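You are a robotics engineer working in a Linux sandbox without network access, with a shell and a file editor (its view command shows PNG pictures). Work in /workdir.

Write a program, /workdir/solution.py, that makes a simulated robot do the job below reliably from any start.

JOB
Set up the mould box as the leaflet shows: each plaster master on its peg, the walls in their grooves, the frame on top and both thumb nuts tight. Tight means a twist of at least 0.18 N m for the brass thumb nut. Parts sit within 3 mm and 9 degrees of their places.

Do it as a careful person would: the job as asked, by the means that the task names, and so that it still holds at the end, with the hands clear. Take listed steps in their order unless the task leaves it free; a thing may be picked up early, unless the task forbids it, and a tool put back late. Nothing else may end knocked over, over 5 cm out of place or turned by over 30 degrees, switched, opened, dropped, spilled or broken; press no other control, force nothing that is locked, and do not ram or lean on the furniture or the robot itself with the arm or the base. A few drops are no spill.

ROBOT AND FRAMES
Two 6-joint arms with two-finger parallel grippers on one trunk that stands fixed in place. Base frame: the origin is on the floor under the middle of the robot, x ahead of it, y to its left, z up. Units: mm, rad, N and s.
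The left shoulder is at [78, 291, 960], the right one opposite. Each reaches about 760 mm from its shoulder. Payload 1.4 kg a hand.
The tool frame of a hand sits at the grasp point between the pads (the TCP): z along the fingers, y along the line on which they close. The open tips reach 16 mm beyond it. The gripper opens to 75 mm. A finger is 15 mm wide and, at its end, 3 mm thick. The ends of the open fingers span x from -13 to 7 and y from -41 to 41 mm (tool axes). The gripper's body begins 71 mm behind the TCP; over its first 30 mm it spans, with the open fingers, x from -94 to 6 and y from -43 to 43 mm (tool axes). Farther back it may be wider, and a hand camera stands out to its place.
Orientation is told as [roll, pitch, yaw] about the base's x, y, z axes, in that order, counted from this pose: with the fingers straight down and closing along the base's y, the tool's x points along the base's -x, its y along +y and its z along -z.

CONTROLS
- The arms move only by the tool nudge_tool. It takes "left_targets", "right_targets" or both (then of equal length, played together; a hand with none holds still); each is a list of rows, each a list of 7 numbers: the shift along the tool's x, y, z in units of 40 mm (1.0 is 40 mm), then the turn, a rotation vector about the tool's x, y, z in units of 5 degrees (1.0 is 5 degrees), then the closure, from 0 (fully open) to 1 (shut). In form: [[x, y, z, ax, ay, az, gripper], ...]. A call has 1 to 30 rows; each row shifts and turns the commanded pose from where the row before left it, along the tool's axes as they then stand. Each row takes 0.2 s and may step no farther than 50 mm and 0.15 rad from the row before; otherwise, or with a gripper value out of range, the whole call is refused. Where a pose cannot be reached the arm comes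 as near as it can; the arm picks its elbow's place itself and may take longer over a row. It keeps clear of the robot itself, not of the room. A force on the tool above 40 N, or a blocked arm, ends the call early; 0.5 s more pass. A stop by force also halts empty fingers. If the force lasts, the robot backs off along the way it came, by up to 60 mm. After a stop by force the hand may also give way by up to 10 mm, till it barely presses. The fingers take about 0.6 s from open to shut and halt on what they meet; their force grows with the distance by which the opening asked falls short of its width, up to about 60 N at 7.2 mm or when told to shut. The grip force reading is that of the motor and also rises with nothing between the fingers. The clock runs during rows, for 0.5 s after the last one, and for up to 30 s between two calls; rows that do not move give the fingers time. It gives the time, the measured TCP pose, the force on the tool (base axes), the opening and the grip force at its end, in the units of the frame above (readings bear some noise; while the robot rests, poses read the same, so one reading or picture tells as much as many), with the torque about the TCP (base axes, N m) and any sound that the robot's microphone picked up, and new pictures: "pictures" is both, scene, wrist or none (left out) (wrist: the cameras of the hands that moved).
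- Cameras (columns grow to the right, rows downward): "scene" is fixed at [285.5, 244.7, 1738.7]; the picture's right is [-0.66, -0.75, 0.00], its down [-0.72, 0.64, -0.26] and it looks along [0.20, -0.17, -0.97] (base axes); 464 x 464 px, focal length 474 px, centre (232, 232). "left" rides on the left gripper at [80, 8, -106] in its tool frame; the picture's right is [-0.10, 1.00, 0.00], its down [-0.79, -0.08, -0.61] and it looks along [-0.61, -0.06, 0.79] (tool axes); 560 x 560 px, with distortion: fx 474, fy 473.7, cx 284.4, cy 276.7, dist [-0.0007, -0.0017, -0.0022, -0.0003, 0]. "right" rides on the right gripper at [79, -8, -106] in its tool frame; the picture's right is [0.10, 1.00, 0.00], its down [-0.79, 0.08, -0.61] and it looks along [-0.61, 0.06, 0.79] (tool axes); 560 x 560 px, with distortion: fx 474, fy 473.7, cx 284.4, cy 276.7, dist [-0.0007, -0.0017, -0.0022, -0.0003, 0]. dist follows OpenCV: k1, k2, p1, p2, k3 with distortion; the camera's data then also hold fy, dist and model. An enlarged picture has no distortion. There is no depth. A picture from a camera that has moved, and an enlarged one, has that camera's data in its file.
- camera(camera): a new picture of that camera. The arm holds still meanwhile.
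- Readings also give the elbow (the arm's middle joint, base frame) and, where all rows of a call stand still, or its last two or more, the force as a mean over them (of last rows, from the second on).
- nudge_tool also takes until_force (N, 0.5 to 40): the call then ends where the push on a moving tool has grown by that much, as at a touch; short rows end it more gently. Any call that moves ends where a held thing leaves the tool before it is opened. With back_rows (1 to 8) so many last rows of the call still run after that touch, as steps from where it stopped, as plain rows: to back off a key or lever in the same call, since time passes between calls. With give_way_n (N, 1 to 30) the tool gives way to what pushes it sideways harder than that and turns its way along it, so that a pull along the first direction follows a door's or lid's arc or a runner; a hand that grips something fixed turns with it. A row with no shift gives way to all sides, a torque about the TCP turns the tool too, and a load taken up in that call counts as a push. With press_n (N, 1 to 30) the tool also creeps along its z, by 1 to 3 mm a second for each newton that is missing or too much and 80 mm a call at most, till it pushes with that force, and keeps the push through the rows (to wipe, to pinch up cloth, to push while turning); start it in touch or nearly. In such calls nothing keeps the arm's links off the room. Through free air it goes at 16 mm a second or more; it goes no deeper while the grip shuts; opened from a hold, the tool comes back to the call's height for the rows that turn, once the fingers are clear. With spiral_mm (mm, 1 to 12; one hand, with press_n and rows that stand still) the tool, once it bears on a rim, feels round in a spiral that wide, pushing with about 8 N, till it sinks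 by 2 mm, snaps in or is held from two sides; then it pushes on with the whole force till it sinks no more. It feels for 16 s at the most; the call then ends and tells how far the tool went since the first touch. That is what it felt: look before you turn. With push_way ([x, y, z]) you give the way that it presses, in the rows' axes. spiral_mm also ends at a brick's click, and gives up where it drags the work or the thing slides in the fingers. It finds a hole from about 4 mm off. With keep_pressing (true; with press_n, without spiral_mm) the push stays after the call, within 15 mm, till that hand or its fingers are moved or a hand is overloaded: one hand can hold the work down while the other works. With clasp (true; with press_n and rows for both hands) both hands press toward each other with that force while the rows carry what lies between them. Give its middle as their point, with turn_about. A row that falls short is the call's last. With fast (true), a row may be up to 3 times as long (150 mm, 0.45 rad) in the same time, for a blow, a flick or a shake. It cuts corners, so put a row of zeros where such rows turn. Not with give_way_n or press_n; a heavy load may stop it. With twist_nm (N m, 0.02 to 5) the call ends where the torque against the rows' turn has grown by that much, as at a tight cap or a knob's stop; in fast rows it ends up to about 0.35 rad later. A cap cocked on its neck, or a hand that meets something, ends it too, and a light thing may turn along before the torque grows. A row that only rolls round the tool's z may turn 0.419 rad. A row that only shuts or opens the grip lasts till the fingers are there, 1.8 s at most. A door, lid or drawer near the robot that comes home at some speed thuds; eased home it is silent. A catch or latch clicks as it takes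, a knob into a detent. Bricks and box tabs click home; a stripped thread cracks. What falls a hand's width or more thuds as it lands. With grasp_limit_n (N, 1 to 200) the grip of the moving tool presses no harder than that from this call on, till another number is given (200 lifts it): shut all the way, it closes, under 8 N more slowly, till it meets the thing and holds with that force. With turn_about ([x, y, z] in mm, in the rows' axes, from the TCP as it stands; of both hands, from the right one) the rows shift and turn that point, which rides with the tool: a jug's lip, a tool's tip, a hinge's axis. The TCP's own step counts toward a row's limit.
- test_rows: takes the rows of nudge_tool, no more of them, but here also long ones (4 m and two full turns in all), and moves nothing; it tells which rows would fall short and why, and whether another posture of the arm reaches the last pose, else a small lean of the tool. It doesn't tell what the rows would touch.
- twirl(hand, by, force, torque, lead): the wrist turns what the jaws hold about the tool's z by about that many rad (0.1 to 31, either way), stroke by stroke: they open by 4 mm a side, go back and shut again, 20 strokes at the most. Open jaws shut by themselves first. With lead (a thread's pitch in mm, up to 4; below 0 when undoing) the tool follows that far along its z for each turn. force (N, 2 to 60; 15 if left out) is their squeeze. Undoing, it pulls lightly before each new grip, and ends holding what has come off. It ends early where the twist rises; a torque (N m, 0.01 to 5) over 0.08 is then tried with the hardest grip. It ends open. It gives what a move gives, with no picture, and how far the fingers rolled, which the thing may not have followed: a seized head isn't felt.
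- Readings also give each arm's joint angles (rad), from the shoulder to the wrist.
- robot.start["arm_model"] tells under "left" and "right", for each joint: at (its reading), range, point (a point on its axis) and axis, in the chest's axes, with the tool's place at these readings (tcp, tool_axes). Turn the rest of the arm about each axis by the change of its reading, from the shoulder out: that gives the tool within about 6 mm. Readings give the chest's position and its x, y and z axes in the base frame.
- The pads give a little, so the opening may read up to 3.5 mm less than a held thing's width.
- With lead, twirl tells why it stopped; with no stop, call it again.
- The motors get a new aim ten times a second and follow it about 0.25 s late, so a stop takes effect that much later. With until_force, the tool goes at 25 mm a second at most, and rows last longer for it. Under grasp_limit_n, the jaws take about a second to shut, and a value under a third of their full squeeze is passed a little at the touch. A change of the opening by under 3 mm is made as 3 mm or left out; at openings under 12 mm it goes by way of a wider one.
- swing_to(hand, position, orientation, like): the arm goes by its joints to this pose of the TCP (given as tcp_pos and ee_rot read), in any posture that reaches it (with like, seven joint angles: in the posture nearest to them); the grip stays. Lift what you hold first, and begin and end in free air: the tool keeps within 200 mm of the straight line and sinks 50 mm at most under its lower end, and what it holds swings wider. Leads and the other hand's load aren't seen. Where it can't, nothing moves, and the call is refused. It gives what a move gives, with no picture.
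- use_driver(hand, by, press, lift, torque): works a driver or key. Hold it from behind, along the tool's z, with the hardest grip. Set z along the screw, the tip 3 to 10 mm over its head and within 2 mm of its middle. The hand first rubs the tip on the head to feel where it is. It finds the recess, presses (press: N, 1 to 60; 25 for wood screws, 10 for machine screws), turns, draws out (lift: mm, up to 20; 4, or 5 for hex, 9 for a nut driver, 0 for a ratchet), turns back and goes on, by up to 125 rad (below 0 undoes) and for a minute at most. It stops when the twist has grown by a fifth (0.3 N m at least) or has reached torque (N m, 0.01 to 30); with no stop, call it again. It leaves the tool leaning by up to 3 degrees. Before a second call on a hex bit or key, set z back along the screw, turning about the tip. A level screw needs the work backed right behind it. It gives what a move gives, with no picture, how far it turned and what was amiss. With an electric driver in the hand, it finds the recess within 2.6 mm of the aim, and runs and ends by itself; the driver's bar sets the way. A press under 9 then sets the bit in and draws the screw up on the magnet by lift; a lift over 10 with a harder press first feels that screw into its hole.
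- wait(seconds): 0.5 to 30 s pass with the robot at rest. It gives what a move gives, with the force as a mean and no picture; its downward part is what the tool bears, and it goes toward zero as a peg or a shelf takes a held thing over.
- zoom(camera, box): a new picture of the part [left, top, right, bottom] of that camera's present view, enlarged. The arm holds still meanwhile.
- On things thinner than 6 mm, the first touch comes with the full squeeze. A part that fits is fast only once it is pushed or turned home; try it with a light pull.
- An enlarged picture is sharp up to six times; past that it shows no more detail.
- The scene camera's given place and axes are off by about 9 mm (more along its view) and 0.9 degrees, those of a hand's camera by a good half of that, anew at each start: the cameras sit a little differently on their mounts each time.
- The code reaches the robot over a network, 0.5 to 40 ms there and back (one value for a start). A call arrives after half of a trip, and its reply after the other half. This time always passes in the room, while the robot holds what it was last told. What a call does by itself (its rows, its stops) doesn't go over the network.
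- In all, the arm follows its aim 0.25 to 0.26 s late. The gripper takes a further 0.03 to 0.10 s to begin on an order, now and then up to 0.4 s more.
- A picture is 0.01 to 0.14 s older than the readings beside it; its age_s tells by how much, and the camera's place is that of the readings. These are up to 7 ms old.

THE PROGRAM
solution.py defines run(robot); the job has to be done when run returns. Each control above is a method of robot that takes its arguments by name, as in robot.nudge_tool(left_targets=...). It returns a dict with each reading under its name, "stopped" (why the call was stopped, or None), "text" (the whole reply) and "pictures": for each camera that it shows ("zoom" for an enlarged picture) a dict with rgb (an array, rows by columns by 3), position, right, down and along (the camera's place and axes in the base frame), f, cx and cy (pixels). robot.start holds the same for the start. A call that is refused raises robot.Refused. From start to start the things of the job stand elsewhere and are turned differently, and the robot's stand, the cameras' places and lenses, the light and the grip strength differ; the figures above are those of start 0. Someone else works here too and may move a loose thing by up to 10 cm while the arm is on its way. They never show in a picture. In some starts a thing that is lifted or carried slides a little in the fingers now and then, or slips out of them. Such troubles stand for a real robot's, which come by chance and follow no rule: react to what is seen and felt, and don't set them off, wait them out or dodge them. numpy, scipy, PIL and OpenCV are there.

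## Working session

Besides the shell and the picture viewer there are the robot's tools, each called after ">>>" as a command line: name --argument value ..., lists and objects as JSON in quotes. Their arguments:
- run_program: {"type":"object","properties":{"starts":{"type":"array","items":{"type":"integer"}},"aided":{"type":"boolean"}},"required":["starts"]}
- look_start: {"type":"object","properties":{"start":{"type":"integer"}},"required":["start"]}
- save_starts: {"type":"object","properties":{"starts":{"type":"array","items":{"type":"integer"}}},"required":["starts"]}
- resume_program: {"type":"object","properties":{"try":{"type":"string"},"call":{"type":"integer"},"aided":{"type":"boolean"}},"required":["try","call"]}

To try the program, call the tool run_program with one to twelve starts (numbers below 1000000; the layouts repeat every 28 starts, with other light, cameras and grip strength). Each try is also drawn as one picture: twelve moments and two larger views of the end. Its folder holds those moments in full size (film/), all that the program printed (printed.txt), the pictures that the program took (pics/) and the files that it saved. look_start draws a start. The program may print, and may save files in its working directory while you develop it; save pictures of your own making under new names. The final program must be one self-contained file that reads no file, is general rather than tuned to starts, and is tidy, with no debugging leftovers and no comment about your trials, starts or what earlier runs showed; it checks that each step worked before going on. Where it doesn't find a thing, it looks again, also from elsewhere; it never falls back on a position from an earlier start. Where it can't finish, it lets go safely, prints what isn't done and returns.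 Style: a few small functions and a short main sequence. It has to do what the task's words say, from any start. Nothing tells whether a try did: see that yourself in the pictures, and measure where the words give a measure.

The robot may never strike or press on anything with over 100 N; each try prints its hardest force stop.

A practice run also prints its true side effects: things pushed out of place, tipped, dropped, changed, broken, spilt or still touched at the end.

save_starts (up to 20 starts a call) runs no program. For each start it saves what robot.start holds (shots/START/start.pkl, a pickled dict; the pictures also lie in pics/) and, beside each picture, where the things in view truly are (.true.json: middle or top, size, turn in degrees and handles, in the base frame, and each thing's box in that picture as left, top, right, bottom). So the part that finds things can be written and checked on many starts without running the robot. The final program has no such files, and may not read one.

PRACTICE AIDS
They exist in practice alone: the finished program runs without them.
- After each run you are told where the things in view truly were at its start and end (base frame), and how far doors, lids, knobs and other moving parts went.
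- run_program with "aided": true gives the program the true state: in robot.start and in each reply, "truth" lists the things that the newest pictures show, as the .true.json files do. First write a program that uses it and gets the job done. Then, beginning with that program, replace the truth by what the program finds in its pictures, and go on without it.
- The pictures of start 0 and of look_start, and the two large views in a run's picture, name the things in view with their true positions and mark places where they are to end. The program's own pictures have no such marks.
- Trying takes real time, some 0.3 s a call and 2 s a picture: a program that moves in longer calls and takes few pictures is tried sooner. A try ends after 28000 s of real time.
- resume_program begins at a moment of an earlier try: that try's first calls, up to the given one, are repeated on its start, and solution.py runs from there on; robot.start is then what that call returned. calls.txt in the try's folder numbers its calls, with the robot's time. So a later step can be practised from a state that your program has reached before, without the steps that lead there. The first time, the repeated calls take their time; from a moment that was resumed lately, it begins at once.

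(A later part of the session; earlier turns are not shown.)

```bash
cd /workdir && cat src/h_skills.py
```

```text
# ---------------------------------------------------------------- seeing from near by

IN_HAND, FRAME_IN_HAND = (1.0, 0.3, 1.5, 0.008, 0.03, 0.015), (1.0, 0.5, 1.5, 0.03, 0.03, 0.015)


def sight(bench, view, thing, reach, spread=STANDING, others=()):
    """Corrects a thing's pose by a view, with other guesses if it fits poorly; tells whether it shows."""
    T, score = bench.fit(thing, thing.T, [view], spread, reach)
    enough, loyalty = (0.6, 0.12) if thing is bench.plate else (SEEN, 0.03)
    if score < 0.75 and others:
        U, other = best(bench.fit(thing, U, [view], spread, reach) for U in others)
        T, score = (U, other) if other > score + loyalty else (T, score)
    note(" sight", thing.name, gap(thing.T, T)[:3], np.degrees(gap(thing.T, T)[3:]), "s", score, versus(Thing(thing.name, thing.shape, T)))  #dbg
    show(view, [(thing.shape, T)], bench.solids(thing))  #dbg
    if score > enough:
        thing.put(T, thing.base)
    return score > enough


def seek(bench, view, thing, reach=5):
    """Finds a thing near the place where it was; the plate may be too well hidden to tell."""
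    others = [thing.T @ flat(x, y, 0, 0) for x, y in (np.r_[ring(7, 6), ring(14, 12)] if thing is bench.plate else ring(8, 6))]
    if thing.shape in SMALL_SHAPES:
        others += [thing.T @ flat(0, 0, turn, 0) for turn in np.arange(np.pi / 4, thing.shape.period - 0.01, np.pi / 4)]
    if thing is bench.plate and visible_edges(PLATE, thing.T, view, bench.solids(thing)).sum() < 45:
        note(" plate hidden")  #dbg
        return sight(bench, view, thing, 3)
    expect(sight(bench, view, thing, reach, others=others), f"the {thing.name} is not where it was", Lost)


def slid_poses(arm, T, along, down, turns):
    """A load's pose T after it has slid in the fingers in each of these ways, and how unlikely that is."""
    pad = arm.tool @ pose(PAD)
    ahead = np.cross(pad[:3, 1], -UP)
    ways = np.array(list(itertools.product(along, down, turns)))
    turned = {turn: nudged(pad, [0, 0, 0, 0, turn, 0]) @ inv(pad) @ T for turn in turns}
    return np.array([pose(x * ahead - z * UP) @ turned[turn] for x, z, turn in ways]), abs(ways) @ [0.1, 0.006, 0.7]


def fit_load(bench, arm, view):
    """Finds by its edges how the load lies in the fingers."""
    thing = bench.load(arm)
    spread = FRAME_IN_HAND if thing is bench.frame else IN_HAND
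    T, score = bench.fit(thing, thing.T, [view], spread, 2.5)
    if score < (0.65 if thing.shape in SMALL_SHAPES else 0.93):
        turns = (0,) if thing.shape in SMALL_SHAPES else (0, -0.12, 0.12) + (-0.3, 0.3) * (score < 0.7)
        guesses = slid_poses(arm, thing.T, (0,), (0, 3, 6, 9, 13), turns)[0]
        U, other = best(bench.fit(thing, U, [view], spread, 2.5) for U in guesses)
        note(" SLID" if other > max(0.6, score + 0.08) else " slid?", gap(thing.T, U)[:3], np.degrees(gap(thing.T, U)[3:]), "s", score, other)  #dbg
        if other > max(0.6, score + 0.08):
            T, score = U, other
    note(" load", thing.name, gap(thing.T, T)[:3], np.degrees(gap(thing.T, T)[3:]), "s", score, versus(Thing(thing.name, thing.shape, T)))  #dbg
    show(view, [(thing.shape, T)], bench.solids(thing))  #dbg
    if score > SEEN:
        thing.put(T, arm)


def relief(view, points):
    """The picture's slopes at each set of points, scaled so that the product of two sets tells their likeness."""
    gy, gx = np.gradient(cv2.GaussianBlur(np.log(view.rgb.astype("f4").mean(2) + 10), (0, 0), 1.5))
    slope = np.dstack([gx, gy]) / (np.hypot(gx, gy)[..., None] + 0.01)
    values = view.sample(slope, view.project(points)).reshape(*points.shape[:-2], -1)
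    values -= values.mean(-1, keepdims=True)
    return values / (norm(values)[..., None] + 1e-9)


def note_looks(thing, view):
    """Notes the pattern of a small load's face."""
    points = np.concatenate([skin(box + [[0], [0.4]], 0.8) for box in thing.shape.boxes])
    points = points[view.shows(at(thing.T, points), [box_planes(thing.T, box) for box in thing.shape.boxes])]
    points = np.random.default_rng(0).permutation(points)[:900]
    thing.looks = thing.local, points, relief(view, at(thing.T, points))


def track_load(arm, thing, view):
    """Finds by its pattern how a small load has slid since it was taken."""
    first, points, pattern = thing.looks
    poses, unlikely = slid_poses(arm, arm.tool @ first, np.arange(-3, 4) * 0.6, np.arange(-2, 24) * 0.5, np.arange(-3, 4) * 0.07)
    likeness = relief(view, points @ poses[:, :3, :3].transpose(0, 2, 1) + poses[:, None, :3, 3]) @ pattern
    k = np.argmax(likeness - unlikely)
    note(" load" if unlikely[k] < 0.01 else " load SLID", thing.name, gap(arm.tool @ first, poses[k])[:3], np.degrees(gap(arm.tool @ first, poses[k])[3:]), "ncc", likeness[k], likeness[unlikely.argmin()], versus(Thing(thing.name, thing.shape, poses[k])))  #dbg
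    if likeness[k] > 0.3:
        thing.put(poses[k], arm)
    show(view, [(thing.shape, thing.T)], ())  #dbg


def check_load(bench, arm, view):
    """Makes sure that the hand still holds its load, and finds out how it lies in the fingers."""
    thing = bench.load(arm)
    expect(arm.width > thing.width - 3, f"the {thing.name} slipped out of the fingers", Lost)
    if thing.looks:
        return track_load(arm, thing, view)
    fit_load(bench, arm, view)
    if thing.shape in SMALL_SHAPES:
        note_looks(thing, view)


# ---------------------------------------------------------------- picking and placing

def come_over(bench, arm, T):
    bench.park(bench.other(arm))
    arm.closure = 0.0
    bench.carry(arm, raised(T, 55))


def come_down(bench, plan, guide):
    """Lowers the open fingers round a thing, with a last look at it or at what it rides on."""
    thing, arm, g = plan.thing, plan.arm, plan.grip
    points, T = bench.points(thing), thing.T @ g.T
    extra = max(g.extra * np.array([1, 0.8, 0.6]), key=lambda e: min(room_above(points, T, g.width + e), e / 2 + 0.1))
    top = PLATE_TOP if thing is bench.plate else thing.shape.size[2]
    least = max(top + 5 - at(g.T, TIPS)[:, 2].min(), 11)
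    height = next((h for h in np.arange(least, 32, 7) if clearance(points, raised(T, h), g.width + extra) > 7), 32)
    arm.closure = 1 - min(g.width + extra, JAW) / JAW
    arm.go(raised(T, height), 12)
    arm.settle(raised(T, height), PAD, (1.5, 4.0, 0.03), 3)
    seek(bench, arm.look(), guide, 3)
    T = thing.T @ g.T
    arm.settle(raised(T, height - 2), PAD, (min(extra / 7, 1.8), 4.0, 0.025), 4)
    arm.go(raised(T, 1), 5)
    if thing is bench.plate and gap(T, arm.tool)[2] > 2.5:
        arm.stir(raised(T, -2), 0.03)
    arm.settle(T, PAD, (1.8, 1.3, 0.03), 3)


def grasp(bench, plan, force):
    """Shuts the fingers on a thing where it stands, and returns its pose in the hand."""
    thing, arm, g = plan.thing, plan.arm, plan.grip
    note("GRASP", thing.name, arm.name, "cost", plan.cost, "at", thing.T[:2, 3], "lean", np.arccos(-g.T[2, 2]), "to", plan.goal[:2, 3])  #dbg
    thing.put(plan.start, thing.base)
    come_over(bench, arm, thing.T @ g.T)
    seek(bench, arm.look(), thing)
    moved = gap(plan.start, thing.T)
    expect(norm(moved[:3]) < 8 and (thing.shape.period < 1 or abs(moved[5]) < 0.15), f"the {thing.name} has moved")
    come_down(bench, plan, thing)
    miss = inv(arm.tool @ pose(PAD)) @ thing.T @ g.T @ pose(PAD)
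    arm.grip(0, grasp_limit_n=force)
    note("  grasp miss", miss[:3, 3], np.degrees(rotvec(miss[:3, :3])))  #dbg
    expect(abs(arm.width - g.width) < 3.5, f"the fingers missed the {thing.name}", Lost)
    thing.width = arm.width
    squared = pose(PAD + miss[:3, 3] * [1, 0, 1], rot(rotvec(miss[:3, :3]) * [0, 1, 0]))
    return squared @ pose(-PAD) @ inv(g.held)


def pick(bench, plan):
    """Takes a thing and lifts it a little."""
    thing, arm = plan.thing, plan.arm
    thing.local, thing.base = grasp(bench, plan, 25 if thing.shape in SMALL_SHAPES else 45), arm
    thing.looks = None
    arm.go(raised(arm.tool, 24), 12)
    check_load(bench, arm, arm.look())


def let_go(arm, thing, T, base=None, extra=RELEASE):
    """Eases the arm, opens the fingers and lifts them off."""
    thing.put(T, base)
    arm.ease()
    arm.grip(arm.width + extra + 0.5)
    arm.go(raised(arm.tool, 40), 14)


def put_down(bench, plan):
    """Stands the load on what lies under the plan's goal."""
    thing, arm, level = plan.thing, plan.arm, plan.goal[2, 3]
    bench.carry(arm, raised(plan.goal @ inv(thing.local), 26))
    check_load(bench, arm, arm.look())
    arm.go(raised(plan.goal @ inv(thing.local), 13), 8)
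    arm.settle(raised(plan.goal @ inv(thing.local), 10), thing.local[:3, 3], (4, 4, 0.03), 3)
    check_load(bench, arm, arm.look())
    for depth in (1.5, 4):
        if thing.T[2, 3] > level + 1:
            arm.go(raised(levelled(thing.T, level) @ inv(thing.local), -depth), 3, False)
            note("  put at height", thing.T[2, 3] - level, "tilt", np.degrees(np.arccos(min(thing.T[2, 2], 1))))  #dbg
    let_go(arm, thing, levelled(thing.T, level), extra=16)


def slide(bench, plan, body):
    """Slides a body over the table."""
    arm = plan.arm
    grasp(bench, plan, 55)
    held, whole = inv(body.T) @ arm.tool, gap(body.T, plan.goal)
    poses = slides(body.T, plan.goal, int(norm(whole[:3]) / 12 + abs(whole[5]) / 0.1) + 3)
    arm.follow([arm.towards(T @ held) for T in poses[1:]], False)
    note("  slid; miss", gap(arm.tool, plan.goal @ held)[:3], np.degrees(gap(arm.tool, plan.goal @ held)[3:]), "F", arm.push)  #dbg
    let_go(arm, body, levelled(arm.tool @ inv(held), TABLE), extra=min(plan.grip.extra, 12))
    arm.grip(JAW)
    seek(bench, arm.look(), plan.thing)


# ---------------------------------------------------------------- seating

BESIDE = (0, 4)
RIMS = {SHORT_WALL: WALL_TOP, LONG_WALL: PLATE_TOP, FRAME: STUD_TOP, NUT: STUD_TOP}


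def off_seat(bench, thing, seat):
    """The shift and the turn of a thing from its seat."""
    return gap(np.eye(4), inv(bench.plate.T @ seat) @ thing.T)


def height_over(bench, thing, seat):
    """How high the highest corner of a thing's foot is over its seat."""
    foot = np.c_[oblong(*thing.shape.size[:2]), np.zeros(4)]
    return at(inv(bench.plate.T @ seat) @ thing.T, foot)[:, 2].max()


def over_seat(bench, arm, seat, height, offset=(0, 0)):
    """The tool pose that holds the load at a height over its seat, shifted along the tool's x and y."""
    return pose(arm.tool[:3, :2] @ offset) @ raised(bench.plate.T @ seat, height) @ inv(bench.load(arm).local)


def observe(bench, arm):
    view = arm.look()
    check_load(bench, arm, view)
    seek(bench, view, bench.plate, 4)


def line_up(bench, arm, seat, rim, offset):
    """Brings the load to just above a rim, in line with its seat."""
    thing = bench.load(arm)
    above = rim + 2.7 + thing.shape.size[0] / 45
    arm.go(over_seat(bench, arm, seat, above + 4, offset))
    observe(bench, arm)
    arm.settle(over_seat(bench, arm, seat, above, offset), thing.local[:3, 3], (0.5, 1.3, 0.01), 5)
    note("  before", off_seat(bench, thing, seat)[:3], np.degrees(off_seat(bench, thing, seat)[3:]))  #dbg


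def lower_in(bench, arm, seat):
    """Lowers the load past the rim of its seat, stirring where it catches, and returns the offset that let it in.

    One try lands beside the seat on purpose, to tell by touch how low the load hangs in the fingers.
    """
    thing = bench.load(arm)
    rim = RIMS.get(thing.shape, PEG_TOP) - seat[2, 3]
    bench.carry(arm, over_seat(bench, arm, seat, rim + 30))
    observe(bench, arm)
    for attempt, offset in enumerate(((0, 0), (0, 0), BESIDE, (0, 0), (1, 0), (-1, 0), (2, 0), (-2, 0))):
        line_up(bench, arm, seat, rim, offset)
        arm.go(over_seat(bench, arm, seat, rim - 5.5, offset), 3, False)
        note("  landed", off_seat(bench, thing, seat)[:3], np.degrees(off_seat(bench, thing, seat)[3:]), rim - height_over(bench, thing, seat))  #dbg
        if height_over(bench, thing, seat) > rim - 3.5 and offset != BESIDE:
            arm.stir(over_seat(bench, arm, seat, rim - 5.5, offset), 0.035 + 0.004 * attempt)
        observe(bench, arm)
        off = off_seat(bench, thing, seat)
        note("  TRY", attempt, thing.name, off[:3], np.degrees(off[3:]), "depth", rim - height_over(bench, thing, seat), "F", arm.push[:3])  #dbg
        beside = offset == BESIDE and norm(off[:2]) > 2
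        if height_over(bench, thing, seat) < rim - 2.8 and not beside:
            return offset[0], 0
        if off[2] > rim + 1.5 or beside and off[2] > rim - 2.8:
            thing.put(raised(thing.T, rim - off[2]), arm)
    raise Trouble(f"the {thing.name} would not go in")


def press_home(bench, arm, seat, offset):
    """Presses the load down to its seat; where it sticks, it is lifted and lined up anew."""
    thing = bench.load(arm)

    def sticks():
        return height_over(bench, thing, seat) > 2.8 or off_seat(bench, thing, seat)[2] > 1.5

    for attempt in range(4):
        if attempt or norm(off_seat(bench, thing, seat)[:2]) > 2.5 + abs(offset[0]):
            line_up(bench, arm, seat, 6, offset)
        arm.go(over_seat(bench, arm, seat, -4, offset), 6, False)
        if sticks():
            note("  stuck at", height_over(bench, thing, seat), off_seat(bench, thing, seat)[:3])  #dbg
            arm.stir(over_seat(bench, arm, seat, -6, offset), 0.03 + 0.005 * attempt)
            observe(bench, arm)
        note("  down", off_seat(bench, thing, seat)[:3], np.degrees(off_seat(bench, thing, seat)[3:]), "F", arm.push[:3])  #dbg
        if not sticks() or attempt and height_over(bench, thing, seat) < 4:
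            return
    raise Trouble(f"the {thing.name} would not go down")


def in_place(bench, view, thing):
    """Looks how a part sits on the plate; tells whether it shows in its seat."""
    wall = thing.shape in (LONG_WALL, SHORT_WALL)
    thing.put(bench.plate.T @ thing.seat, bench.plate)
    leaning = [nudged(thing.T, [0, 0, 0, roll, 0, 0]) for roll in (-0.23, -0.11, 0.11, 0.23) if thing.shape is LONG_WALL]
    seen = sight(bench, view, thing, 3, (0.7, 0.4, 1.0, 0.1, 0.02, 0.005) if wall else (1.5, 1.5, 1.5, 0.03, 0.03, 0.05), leaning)
    off = off_seat(bench, thing, thing.seat)
    note("  SITS", thing.name, seen, off[:3], np.degrees(off[3:]), versus(thing))  #dbg
    if thing.shape is not LONG_WALL:
        thing.local = thing.seat
    return seen and (wall or norm(off[:3]) < 2.8)


def straighten(bench, wall):
    """Shuts the fingers on the top of a wall that leans in its groove, which stands it upright."""
    wall.put(bench.plate.T @ wall.seat, bench.plate)
    plan = cheapest(ways(bench, wall, wall.T, TOP_GRIPS))
    note("STRAIGHTEN", wall.name, plan.cost)  #dbg
    expect(plan.cost < HOPELESS, f"a leaning {wall.name} is out of reach")
    wall.put(plan.start, bench.plate)
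    come_over(bench, plan.arm, wall.T @ plan.grip.T)
    seek(bench, plan.arm.look(), bench.plate)
    come_down(bench, plan, bench.plate)
    plan.arm.grip(0, grasp_limit_n=10)
    let_go(plan.arm, wall, bench.plate.T @ wall.seat, bench.plate, 14)
    return plan.arm.look()


def keep_upright(bench, view):
    """Straightens the long walls on the plate, unless a view shows them upright."""
    for wall in (t for t in bench.all_of(LONG_WALL) if t.seat is not None):
        for tries in itertools.count():
            if view and in_place(bench, view, wall) and abs(wall.T[2, 1]) < 0.07:
                break
            expect(tries < 3, "a long wall will not stand upright")
            view = straighten(bench, wall)
            seek(bench, view, bench.plate)


def seat_part(bench, plan, seat):
    """Puts the load in its seat, lets go and looks how it sits."""
    thing, arm = plan.thing, plan.arm
    turned = inv(bench.plate.T) @ plan.goal
    press_home(bench, arm, turned, lower_in(bench, arm, turned))
    let_go(arm, thing, bench.plate.T @ seat, bench.plate)
    thing.seat = seat
    view = arm.look()
    sight(bench, view, bench.plate, 4)
    note("SEATED", thing.name)  #dbg
    if not in_place(bench, view, thing):
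        thing.seat, thing.local = None, seat
        raise Lost(f"the {thing.name} is not in its seat")
    if bench.frame.seat is None:
        keep_upright(bench, view)
```

```bash
cd /workdir && cat src/a_base.py src/b_view.py src/c_shape.py
```

```text
"""Sets up the mould box: masters on their pegs, walls, frame and thumb nuts.

All places are in the frame of the cutting mat, whose grid tells each wrist picture's true pose.
"""
import collections
import contextlib
import copy
import functools
import itertools

import cv2
import numpy as np
from numpy.linalg import inv
from scipy import fft
from scipy.optimize import linear_sum_assignment
from scipy.spatial import ConvexHull, cKDTree
from scipy.spatial.transform import Rotation

TABLE = 740.0
MAT = 740.3
PITCH = 12.7
UP = np.array([0.0, 0.0, 1.0])
DOWN = np.diag([-1.0, 1.0, -1.0])


class Trouble(Exception):
    """A step could not be done."""


class Lost(Trouble):
    """A thing is not where it was."""


def expect(holds, otherwise, kind=Trouble):
    if not holds:
        raise kind(otherwise)


def best(fits):
    return max(fits, key=lambda found: found[1])


# ---------------------------------------------------------------- poses

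def rot(vector):
    return cv2.Rodrigues(np.array(vector, float))[0]


def rotvec(R):
    return Rotation.from_matrix(R).as_rotvec()


def pose(p=(0, 0, 0), R=np.eye(3)):
    T = np.eye(4)
    T[:3, :3], T[:3, 3] = R, p
    return T


def flat(x, y, yaw=0.0, z=TABLE):
    """The pose of a thing that stands level, or an array of such poses."""
    x, y, c, s, z, o = np.broadcast_arrays(x, y, np.cos(yaw), np.sin(yaw), z, 0.0)
    return np.moveaxis([[c, -s, o, x], [s, c, o, y], [o, o, o + 1, z], [o, o, o, o + 1]], (0, 1), (-2, -1))


def downward(p, yaw, lean=0.0):
    """A tool pose; a lean above zero points the fingers away from the camera's side."""
    return pose(p, rot(UP * yaw) @ rot([0, -lean, 0]) @ DOWN)


def at(T, points):
    return np.asarray(points, float) @ T[:3, :3].T + T[:3, 3]


def raised(T, dz):
    return pose(UP * dz) @ T


def nudged(T, step):
    """T shifted and turned along its own axes."""
    return T @ pose(step[:3], rot(step[3:]))


def gap(A, B):
    """The shift and the turn from A to B, in the mat's axes."""
    return np.r_[B[:3, 3] - A[:3, 3], rotvec(B[:3, :3] @ A[:3, :3].T)]


def yaw_of(T):
    return np.arctan2(-T[..., 0, 1], T[..., 1, 1])


def levelled(T, z):
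    return flat(*T[:2, 3], yaw_of(T), z)


def wrap(x, period=2 * np.pi):
    return x - np.round(x / period) * period


def norm(v):
    return np.linalg.norm(v, axis=-1)


# ---------------------------------------------------------------- pictures

class View:
    """A picture, its lens and its camera's pose T."""

    def __init__(self, picture):
        self.rgb = picture["rgb"]
        self.f = picture["f"]
        self.K = np.array([[self.f, 0, picture["cx"] - 0.5],
                           [0, picture.get("fy", self.f), picture["cy"] - 0.5], [0, 0, 1]])
        self.dist = np.array(picture.get("dist", np.zeros(5)), float)
        axes = np.array([picture["right"], picture["down"], picture["along"]]).T
        self.T = pose(picture["position"], Rotation.from_matrix(axes).as_matrix())
        blurred = cv2.GaussianBlur(self.rgb.astype("f4"), (0, 0), 0.7)
        self.smooth = cv2.morphologyEx(blurred, cv2.MORPH_OPEN, cv2.getStructuringElement(cv2.MORPH_ELLIPSE, (5, 5)))
        self.hand, self.lines = [], np.zeros((0, 3))

    def hide_hand(self, mount, width, load=()):
        """Notes what the fingers, their rail and the solids of a load hide."""
        solids = [at(inv(mount), s) for s in [CORNERS * [67, 120, 20] + [-45.5, 0, -89.5], *finger_solids(width, FINGER_BACK, 1), *load]]
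        self.hand = [hull_planes(solid) for solid in solids]
        self.clear = np.pad(np.ones((548, 548), "f4"), 6)
        for solid in solids:
            cv2.fillConvexPoly(self.clear, cv2.convexHull(self.pixels(solid).astype("i4")), 0)
        self.clear = cv2.erode(self.clear, np.ones((9, 9)))

    def shows(self, points, solids=()):
        local = at(inv(self.T), points)
        shown = (abs(self.pixels(local) - 279.5) < 273).all(1) & (local[:, 2] > 20)
        shown[shown] = ~hidden(np.zeros(3), local[shown], self.hand) & ~hidden(self.T[:3, 3], points[shown], solids)
        return shown

    def rays(self, pixels):
        p = cv2.undistortPoints(np.asarray(pixels, float).reshape(-1, 1, 2), self.K, self.dist)
        return np.c_[p.reshape(-1, 2), np.ones(len(p))]

    def pixels(self, points):
        """Where points, given in the camera's axes, show."""
        depth = np.maximum(points[..., 2], 5.0)
        x, y = points[..., 0] / depth, points[..., 1] / depth
        k1, k2, p1, p2, _ = self.dist
        r = np.minimum(x * x + y * y, 2)
        k = 1 + k1 * r + k2 * r * r
        bent = np.stack([x * k + 2 * p1 * x * y + p2 * (r + 2 * x * x),
                         y * k + p1 * (r + 2 * y * y) + 2 * p2 * x * y], -1)
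        return bent * np.diag(self.K)[:2] + self.K[:2, 2]

    def project(self, points):
        return self.pixels(at(inv(self.T), points))

    def ground(self, pixels, z=TABLE):
        d = self.rays(pixels) @ self.T[:3, :3].T
        return self.T[:3, 3] + d * ((z - self.T[2, 3]) / np.minimum(d[:, 2:], -1e-3))

    def sample(self, image, pixels):
        p = np.asarray(pixels, np.float32)
        grid = p.reshape(len(p), -1, 2)
        found = cv2.remap(image, grid, None, cv2.INTER_LINEAR, borderMode=cv2.BORDER_REPLICATE)
        return found.reshape(p.shape[:-1] + image.shape[2:])


def line_bits(rgb):
    """Short straight pieces of the mat's lines: middle, direction, strength and length."""
    g = cv2.GaussianBlur(np.log(rgb.astype("f4").mean(2) + 12), (0, 0), 1.3)
    gy, gx = np.gradient(g)
    gxy, gxx = np.gradient(gx)
    gyy = np.gradient(gy, axis=0)
    half = np.hypot((gxx - gyy) / 2, gxy)
    across, along = (gxx + gyy) / 2 - half, (gxx + gyy) / 2 + half
    angle = 0.5 * np.arctan2(-2 * gxy, gyy - gxx)
    nx, ny = np.cos(angle), np.sin(angle)
    t = -(gx * nx + gy * ny) / np.minimum(across, -1e-6)
    colour = cv2.GaussianBlur(rgb.astype("f4"), (0, 0), 2)
    ridge = (across < -0.004) & (abs(along) < -0.25 * across) & (np.maximum(abs(t * nx), abs(t * ny)) < 0.55)
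    ridge &= np.ptp(colour, axis=2) < 0.35 * colour.max(2) + 4
    ridge[:4] = ridge[-4:] = ridge[:, :4] = ridge[:, -4:] = False
    label = cv2.connectedComponents(ridge.astype("u1"))[1]
    v, u = np.nonzero(label)
    bit = np.unique(label[v, u] * 1000 + u // 24 * 30 + v // 24, return_inverse=True)[1]
    count = np.bincount(bit)

    def mean(values):
        return np.bincount(bit, values) / count

    x, y = u + (t * nx)[v, u], v + (t * ny)[v, u]
    dx, dy = x - mean(x)[bit], y - mean(y)[bit]
    xx, yy, xy = mean(dx * dx), mean(dy * dy), mean(dx * dy)
    slope = 0.5 * np.arctan2(2 * xy, xx - yy)
    keep = (count >= 4) & ((xx + yy) / 2 - np.hypot((xx - yy) / 2, xy) < 0.15)
    return (np.c_[mean(x), mean(y)][keep], np.c_[np.cos(slope), np.sin(slope)][keep],
            mean(-across[v, u])[keep], count[keep])


class Grid:
    """The mat's lines as one picture shows them, and the camera pose R, C that lays them on the grid."""

    def __init__(self, view):
        self.f, self.R, self.C = view.f, view.T[:3, :3].copy(), view.T[:3, 3].copy()
        pixels, tangent, strength, count = line_bits(view.rgb)
        rays = view.rays(pixels)
        normal = np.cross(rays, view.rays(pixels + tangent) - rays) @ self.R.T
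        d = rays @ self.R.T
        coarse = (self.C[2] - MAT) * norm(d) / np.maximum(d[:, 2] ** 2, 1e-6) / self.f
        weight = np.minimum(strength / 0.02, 1) * np.minimum(count / 12, 1) * (d[:, 2] < -0.15) * (coarse < 2)
        angle = np.arctan2(normal[:, 1], normal[:, 0])
        turn = np.angle((weight * np.exp(4j * angle)).sum()) / 4
        self.R = rot(-UP * turn) @ self.R
        keep = (weight > 0) & (np.cos(4 * (angle - turn)) > 0.6)
        self.family = (np.cos(2 * (angle - turn)) < 0).astype(int)[keep]
        self.rays, self.weight, self.strength = rays[keep], weight[keep], strength[keep]

    def places(self):
        """Each bit's coordinate across its line, its derivatives by the pose, and its scatter."""
        d, height = self.rays @ self.R.T, self.C[2] - MAT
        slope = d[np.arange(len(d)), self.family] / -d[:, 2]
        by_shift = np.eye(3)[self.family]
        by_shift[:, 2] = slope
        by_ray = by_shift * (height / -d[:, 2:])
        scatter = np.hypot(norm((by_ray @ self.R)[:, :2]) / self.f / 2, 0.3)
        return self.C[self.family] + height * slope, np.c_[by_shift, np.cross(d, by_ray)], scatter

    def improve(self, miss, J, weight, scale, damping):
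        w = weight / (1 + (miss / scale) ** 2) ** 2
        H = (J.T * w) @ J
        step = -np.linalg.solve(H + np.diag([1e-2] * 3 + [damping] * 3), (J.T * w) @ miss)
        self.C, self.R = self.C + step[:3], rot(step[3:]) @ self.R
        return H

    def fit_spacing(self):
        """Tilt and height from the spacing of ever more distant pairs of bits."""
        d = self.rays @ self.R.T
        tree = cKDTree(np.c_[d[:, :2] * (self.C[2] - MAT) / -d[:, 2:], self.family * 1e4])
        for radius in (20, 40, 80, 160):
            pairs = tree.query_pairs(radius, output_type="ndarray")
            a, b = np.random.default_rng(0).permutation(pairs)[:4000].T
            for scale in (5, 3, 2, 1.5):
                x, J, scatter = self.places()
                s = np.hypot(scatter[a], scatter[b])
                self.improve(wrap(x[a] - x[b], PITCH) / s, (J[a] - J[b]) / s[:, None],
                             self.weight[a] * self.weight[b], scale, 1e3)

    def fit_lines(self):
        """The whole pose; returns its information matrix and which bits lie on lines."""
        x, J, scatter = self.places()
        phase = self.weight / scatter ** 2 * np.exp(2j * np.pi * x / PITCH)
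        for k in (0, 1):
            self.C[k] -= np.angle(phase[self.family == k].sum()) / (2 * np.pi) * PITCH
        for scale in (4, 3, 2.5, 2, 2):
            x, J, scatter = self.places()
            miss = wrap(x, PITCH) / scatter
            H = self.improve(miss, J / scatter[:, None], self.weight, scale, 1e-2)
        return H, abs(miss) < 2

    def count_lines(self, good, guess):
        """Every fourth line is bold: that and the guessed place tell which line is which."""
        line = np.round(self.places()[0] / PITCH) % 4
        for k in (0, 1):
            sets = [self.strength[good & (self.family == k) & (line == j)] for j in range(4)]
            bold = np.array([np.minimum(s, 0.08).mean() if len(s) > 3 else np.nan for s in sets])
            clear = not np.isnan(bold).any() and bold.max() > 1.2 * np.sort(bold)[-2]
            if clear:
                self.C[k] -= np.argmax(bold) * PITCH
            self.C[k] = guess[k] + wrap(self.C[k] - guess[k], PITCH * (4 if clear else 1))


def mat_pose(view):
    """The camera's true pose near view.T and its information matrix, or None if too little grid shows."""
    grid = Grid(view)
    if np.bincount(grid.family, minlength=2).min() < 12:
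        return None
    grid.fit_spacing()
    H, good = grid.fit_lines()
    grid.count_lines(good, view.T[:3, 3])
    view.grid = (int(good.sum()), round(float(grid.weight[good].sum() / grid.weight.sum()), 2))  #dbg
    if good.sum() < 40 or grid.weight[good].sum() < 0.5 * grid.weight.sum():
        return None
    d = grid.rays @ grid.R.T
    places = grid.C[:2] + d[:, :2] * (grid.C[2] - MAT) / -d[:, 2:]
    view.lines = np.c_[places, grid.family][good & (grid.weight > 0.15)]
    return pose(grid.C, grid.R), H


# ---------------------------------------------------------------- shapes

GREY = np.array([[1, 1, 1]]) / 3
PLASTER = np.array([[1, 1, 1], [6, 0, -6], [-0.4, -0.4, -0.4]]) / 3
BLUE = np.array([[0, 0, 1], [-1, 0, 1]])
BRASS = np.array([[0.5, 0.5, 0], [0.7, 0.5, -1.2]])
WOOD = np.array([[1, 0, -1]])
METAL = np.array([[1, 1, 1], [-0.5, -0.5, -0.5]]) / 3
CORNERS = np.array(list(itertools.product((-1, 1), repeat=3)))


def oblong(a, b):
    return [(-a, -b), (a, -b), (a, b), (-a, b)]


def ring(radius, count, x=0.0):
    turn = (np.arange(count) + 0.5) * 2 * np.pi / count
    return np.c_[x + radius * np.cos(turn), radius * np.sin(turn)]


def mirrored(half):
    """An outline from its half at x > 0."""
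    return [*half, *[(-x, y) for x, y in half[::-1]]]


def block(a, b, low, high, x=0.0, y=0.0):
    """A box as its middle and its half sizes."""
    return np.array([[x, y, (low + high) / 2], [a, b, (high - low) / 2]])


def segment(a, b, out, first, second):
    """Points along an edge, each with its direction, its outward side and its two faces' normals."""
    a, b = np.array(a, float), np.array(b, float)
    length = norm(b - a)
    count = int(np.clip(length / 1.5, 1, 12 + length / 5))
    share = 0.5 + (np.arange(count) - (count - 1) / 2) / count * max(1 - 1.5 / length, 0)
    return [np.array([a + s * (b - a), (b - a) / length, out, first, second]) for s in share]


def prism(outline, high, low=None):
    """The edges of an upright prism with an anticlockwise outline; without low, of its top alone."""
    corner = np.c_[outline, np.zeros(len(outline))]
    after = np.roll(corner, -1, 0)
    side = np.cross(after - corner, UP) / norm(after - corner)[:, None]
    edges = [e for a, b, n in zip(corner, after, side) for e in segment(a + UP * high, b + UP * high, n, UP, n)]
    for a, b, n, before in zip(corner, after, side, np.roll(side, 1, 0)) if low is not None else ():
        edges += segment(a + UP * low, b + UP * low, -UP, -UP, n)
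        edges += segment(a + UP * low, a + UP * high, n + before, before, n)
    return edges


def skin(box, step=5.0):
    """Points on the top and the sides of a box."""
    axes = [np.linspace(-1, 1, int(2 * half / step) + 2) for half in box[1]]
    points = np.stack(np.meshgrid(*axes), -1).reshape(-1, 3)
    return box[0] + box[1] * points[(abs(points[:, :2]).max(1) == 1) | (points[:, 2] == 1)]


class Shape:
    """Edges that show in pictures, the colours that tell them, and boxes that stand for the bulk.

    Plain edges show from all sides, rim edges only where they bound the shape's outline.
    """

    def __init__(self, plain, rim, boxes, colours, period, rough=0.0):
        self.edges, self.rim = np.array(plain + rim), np.arange(len(plain + rim)) >= len(plain)
        self.boxes, self.colours, self.period, self.rough = np.array(boxes), colours, period, rough
        corners = (self.boxes[:, None, 0] + self.boxes[:, None, 1] * CORNERS).reshape(-1, 3)
        self.size, self.skin = corners.max(0), np.concatenate([skin(box) for box in self.boxes])


def wall_shape(outline, half):
    """The short edges at a wall's ends count several times, since they alone tell its height in the hand."""
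    top, flanks = prism(outline, 44), prism(oblong(half, 3), 44, 0)[len(prism(oblong(half, 3), 44)):]
    top, flanks = (edges + 3 * [e for e in edges if abs(e[1, 1]) > 0.9 and abs(e[0, 0]) > half - 1] for edges in (top, flanks))
    return top, flanks, [block(half, 3, 0, 44)], BLUE


def plaster(outlines, boxes, period):
    """The masters' edges are rounded, so their outline lies a little inside their boxes."""
    return Shape([], sum((prism(o, high - 0.5, low + 0.5) for o, low, high in outlines), []), boxes, PLASTER, period, 0.4)


GROOVE_FLOOR, PLATE_TOP, PEG_TOP, WALL_TOP, FRAME_TOP, STUD_TOP = 8.0, 14.0, 20.0, 52.0, 58.0, 72.0
STUD_X, THREAD, REST_TOP, SLOT_FLOOR, SLOTS = 81.0, 6.0, 14.0, 5.0, (63, 21, -21, -63)
GROOVE = mirrored([(68.5, -42.5), (68.5, -35.5), (62.5, -35.5), (62.5, 35.5), (68.5, 35.5), (68.5, 42.5)])
NOTCHED = mirrored([(55.5, -3), (55.5, -0.5), (62.5, -0.5), (62.5, -3), (68, -3), (68, 3)])
PLATE = Shape(prism(oblong(98, 62), 14) + prism(GROOVE[::-1], 14) + prism(oblong(55.5, 35.5), 14), [],
              [block(98, 62, 0, 14), block(3, 3, 14, 72, -81), block(3, 3, 14, 72, 81)], GREY, 2 * np.pi)
LONG_WALL = Shape(*wall_shape(NOTCHED, 68), 2 * np.pi)
SHORT_WALL = Shape(*wall_shape(oblong(38, 3), 38), np.pi)
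FRAME = Shape(prism(mirrored([(68, -46), (68, -15), (92, -15), (92, 15), (68, 15), (68, 46)]), 6)
              + prism(oblong(53, 33)[::-1], 6) + prism(ring(3.75, 8, 81)[::-1], 6) + prism(ring(3.75, 8, -81)[::-1], 6), [],
              [block(68, 6.5, 0, 6, 0, 39.5 * s) for s in (1, -1)] + [block(7.5, 46, 0, 6, 60.5 * s) for s in (1, -1)]
              + [block(12, 15, 0, 6, 80 * s) for s in (1, -1)], METAL, np.pi)
NUT = Shape(prism(ring(14, 12), 15) + prism(ring(3.4, 8)[::-1], 15), [], [block(12, 12, 0, 15)], BRASS, np.pi / 6)
HOLDER = Shape(prism(oblong(50, 85), 19), [], [block(50, 85, 0, 19)], WOOD, np.pi)
REST = Shape(prism(oblong(66, 6), 5), [], [block(6, 50, 0, 14, 60 * s) for s in (1, -1)] + [block(66, 6, 0, 5)], WOOD, np.pi)
WALL_BLOCK = plaster([(oblong(18.6, 6.1), 0, 19)], [block(19, 6.5, 0, 19)], np.pi)
DOUBLE_STEP = plaster([(oblong(12.1, 12.1), 0, 12), (np.add(oblong(12.1, 5.85), (0, 6.25)), 11, 22)],
                      [block(12.5, 12.5, 0, 12), block(12.5, 6.25, 12, 22, 0, 6.25)], 2 * np.pi)
COLUMN = Shape([], prism(ring(10.7, 48), 24, 0), [block(9, 9, 0, 24)], PLASTER, np.pi / 6, 0.3)
FLOOR = plaster([(oblong(12.1, 12.1), 0, 12)], [block(12.5, 12.5, 0, 12)], np.pi / 2)
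SMALL_SHAPES = (WALL_BLOCK, DOUBLE_STEP, COLUMN, FLOOR, NUT)
KINDS = [("plate", PLATE), ("holder", HOLDER), ("rest", REST), ("frame", FRAME), *[("long wall", LONG_WALL)] * 2,
         *[("short wall", SHORT_WALL)] * 2, ("wall block", WALL_BLOCK), ("double step", DOUBLE_STEP), ("column", COLUMN),
         ("floor square", FLOOR), *[("thumb nut", NUT)] * 2]

FINGER_Z = np.array([16, 15, 10, 0, -10, -20, -30, -40, -57, -71])
FINGER_BACK = np.array([-5, -6, -10.9, -19.2, -25.4, -31.8, -36.7, -48, -75, -94])
FINGER_THICK = np.array([2.6, 2.8, 3.6, 5.45, 7.1, 11.1, 15.4, 19.5, 27, 30])


def finger_outline(width):
    """The edges of the fingers as the hand's camera sees them."""
    edges = []
    for s in (1, -1):
        inner = np.c_[FINGER_BACK, np.zeros(10), FINGER_Z][5::-1]
        outer = np.c_[np.full(10, 6), FINGER_THICK, FINGER_Z][:8]
        line = (np.r_[inner, [[6, 0, 16]], outer] + [0, width / 2, 0]) * [1, s, 1]
        outs = [(0, -s, 0)] * 6 + [(1, 0, 1)] + [(0, s, 0)] * 7
        for a, b, out in zip(line, line[1:], outs):
            edges += segment(a, b, out, -UP, -UP)
    return Shape(edges, [], [block(0, 0, 0, 0)], -GREY, 0)


def finger_solids(width, backs, margin=0.0):
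    """The corners of convex pieces that make up the fingers, in tool axes; behind the pads they stand farther apart."""
    levels = np.c_[FINGER_Z + margin, backs - margin, FINGER_THICK + margin]
    return [np.array([(x, s * (width / 2 + y), z) for z, back, thick in levels[part]
                      for x in (6 + margin, back) for y in (inner * margin, thick)])
            for s in (1, -1) for part, inner in ((slice(0, 5), -0.6), (slice(4, 7), -0.6), (slice(6, 10), 1.2))]


def hull_planes(corners):
    return np.unique(ConvexHull(corners).equations.round(4), axis=0)


def box_planes(T, box):
    normals = np.r_[T[:3, :3].T, -T[:3, :3].T]
    return np.c_[normals, -normals @ at(T, box[0]) - np.tile(box[1], 2)]


def hidden(eye, points, solids, beyond=1.0):
    """Which points lie behind a solid, given by its planes."""
    found = np.zeros(len(points), bool)
    for planes in solids:
        rate, room = (points - eye) @ planes[:, :3].T, -(planes[:, :3] @ eye + planes[:, 3])
        t = room / np.where(abs(rate) < 1e-9, 1e-9, rate)
        found |= np.where(rate < 0, t, 0).max(1) < np.where(rate >= 0, t, beyond).min(1).clip(None, beyond)
    return found


# ---------------------------------------------------------------- laying shapes on pictures

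def visible_edges(shape, T, view, solids):
    """Which edge points of a shape show in a view."""
    eye, P = at(inv(T), view.T[:3, 3]), shape.edges[:, 0]
    facing = np.einsum("nfk,nk->nf", shape.edges[:, 3:], eye - P) > 0
    shown = facing.any(1) & ~(shape.rim & facing.all(1))
    own = [box_planes(np.eye(4), box - [[0], [1.7]]) for box in shape.boxes]
    shown[shown & shape.rim] = ~hidden(eye, P[shown & shape.rim], own, 9)
    shown[shown] = view.shows(at(T, P[shown]), solids)
    return shown


def edge_misses(shape, T, view, shown, reach):
    """For edge points: their places, how their pixels move, the way (px) to the likeliest edge, its contrast."""
    P, along, out = at(T, shape.edges[shown, 0]), *(shape.edges[shown, k] @ T[:3, :3].T for k in (1, 2))
    u = view.project(P)
    tangent = view.project(P + along) - u
    tangent /= norm(tangent)[:, None] + 1e-9
    normal = tangent[:, ::-1] * [1, -1]
    moves = np.stack([((view.project(P + e * 0.1) - u) * normal).sum(1) * 10 for e in np.eye(3)], 1)
    sign = np.where((moves * out).sum(1) < 0, -1, 1)[:, None]
    normal, moves = normal * sign, moves * sign
    span = max(reach * np.median(norm(moves)), 2.0)
    step = max(0.5, span / 16)
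    offsets = np.arange(-int(span / step) - 5, int(span / step) + 6) * step
    line = u[:, None] + offsets[:, None] * normal[:, None]
    profile = sum(view.sample(view.smooth, line + k * tangent[:, None]) for k in (-1.5, 0, 1.5)) / 3
    level = profile.mean(2)
    tones = profile @ shape.colours.T
    drop = (tones[:, :-4] + tones[:, 1:-3] - tones[:, 3:-1] - tones[:, 4:]).max(2) / 2
    offsets, floor = offsets[3:-3], np.minimum(level[:, 1:-5], level[:, 5:-1])
    before, middle, after = drop[:, :-2], drop[:, 1:-1], drop[:, 2:]
    contrast = np.maximum(middle, 0) / (np.maximum(middle, 0) + 0.15 * floor + 5)
    merit = contrast ** 2 * (middle >= before) * (middle >= after) * np.exp(-0.7 * (offsets / span) ** 2)
    best = np.arange(len(P)), merit.argmax(1)
    bend = np.minimum(before + after - 2 * middle, -1e-6)[best]
    miss = offsets[best[1]] + step * np.clip((before - after)[best] / (2 * bend), -1, 1)
    return P, moves, miss, contrast[best] * (merit[best] > 0), np.hypot(0.7, (0.1 + shape.rough) * norm(moves))


def fit(shape, T, views, spread, reach=4.0, solids=(), about=None, riders=()):
    """The pose near T that lays a shape on the views' edges, and which share of its edges is found there.

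    The spread tells how far it may shift along and turn about the axes of the pose about.
    Riders (shape, place on it, solids that may hide it) move with it and count too.
    """
    about = T if about is None else about
    spread, held, change = np.array(spread, float), inv(about) @ T, np.zeros(6)
    reaches = [r for r in reach * 0.6 ** np.arange(8) if r > 1.2] + [1.2, 1.0]
    for k, r in enumerate(reaches):
        if k in (0, len(reaches) - 2):
            sights = [(s, place, v, visible_edges(s, T @ place, v, hiding))
                      for s, place, hiding in [(shape, np.eye(4), solids), *riders] for v in views]
        found = [edge_misses(s, T @ place, v, shown, r) for s, place, v, shown in sights if shown.sum() > 3]
        if sum(len(f[0]) for f in found) < 12:
            return T, 0.0
        P, moves, miss, contrast, noise = map(np.concatenate, zip(*found))
        pivot = nudged(about, change)
        push = moves @ pivot[:3, :3]
        J = np.c_[push, np.cross(at(inv(pivot), P), push)] * spread
        step = np.zeros(6)
        for wide in (0.6, 0.35, 0.25):
            outlying = (miss - J @ step) / np.maximum(noise, wide * r * norm(moves))
            weight = 0.3 * (contrast / noise / (1 + outlying ** 2)) ** 2
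            step = np.linalg.solve((J.T * weight) @ J + np.eye(6), (J.T * weight) @ miss - change / np.maximum(spread, 1e-9))
        change = change + step * spread
        T = nudged(about, change) @ held
    agrees = np.exp(-0.5 * ((miss - J @ step) / (1.3 * noise)) ** 2)
    return T, float((agrees * np.minimum(contrast / 0.6, 1)).sum() / max(len(P), 28))


def true_mount(views, mount):
    """The camera's true place on the hand, from the open fingers' outline in the mean of several views."""
    mean = copy.copy(views[0])
    mean.smooth = (np.mean([np.log(v.smooth + 10) for v in views], axis=0) - 3) * 110
    mean.T, mean.hand, shape = mount, [], finger_outline(JAW)
    shifts = [mount[:3, :3] @ (x, y, 0) for x in (-6, 0, 6) for y in (-6, 0, 6)]
    fits = [fit(shape, pose(s), [mean], [5, 5, 5, 0.006, 0.006, 0.006], 6, about=mount) for s in shifts]
    T, score = best(fits)
    return inv(T) @ mount, score
```

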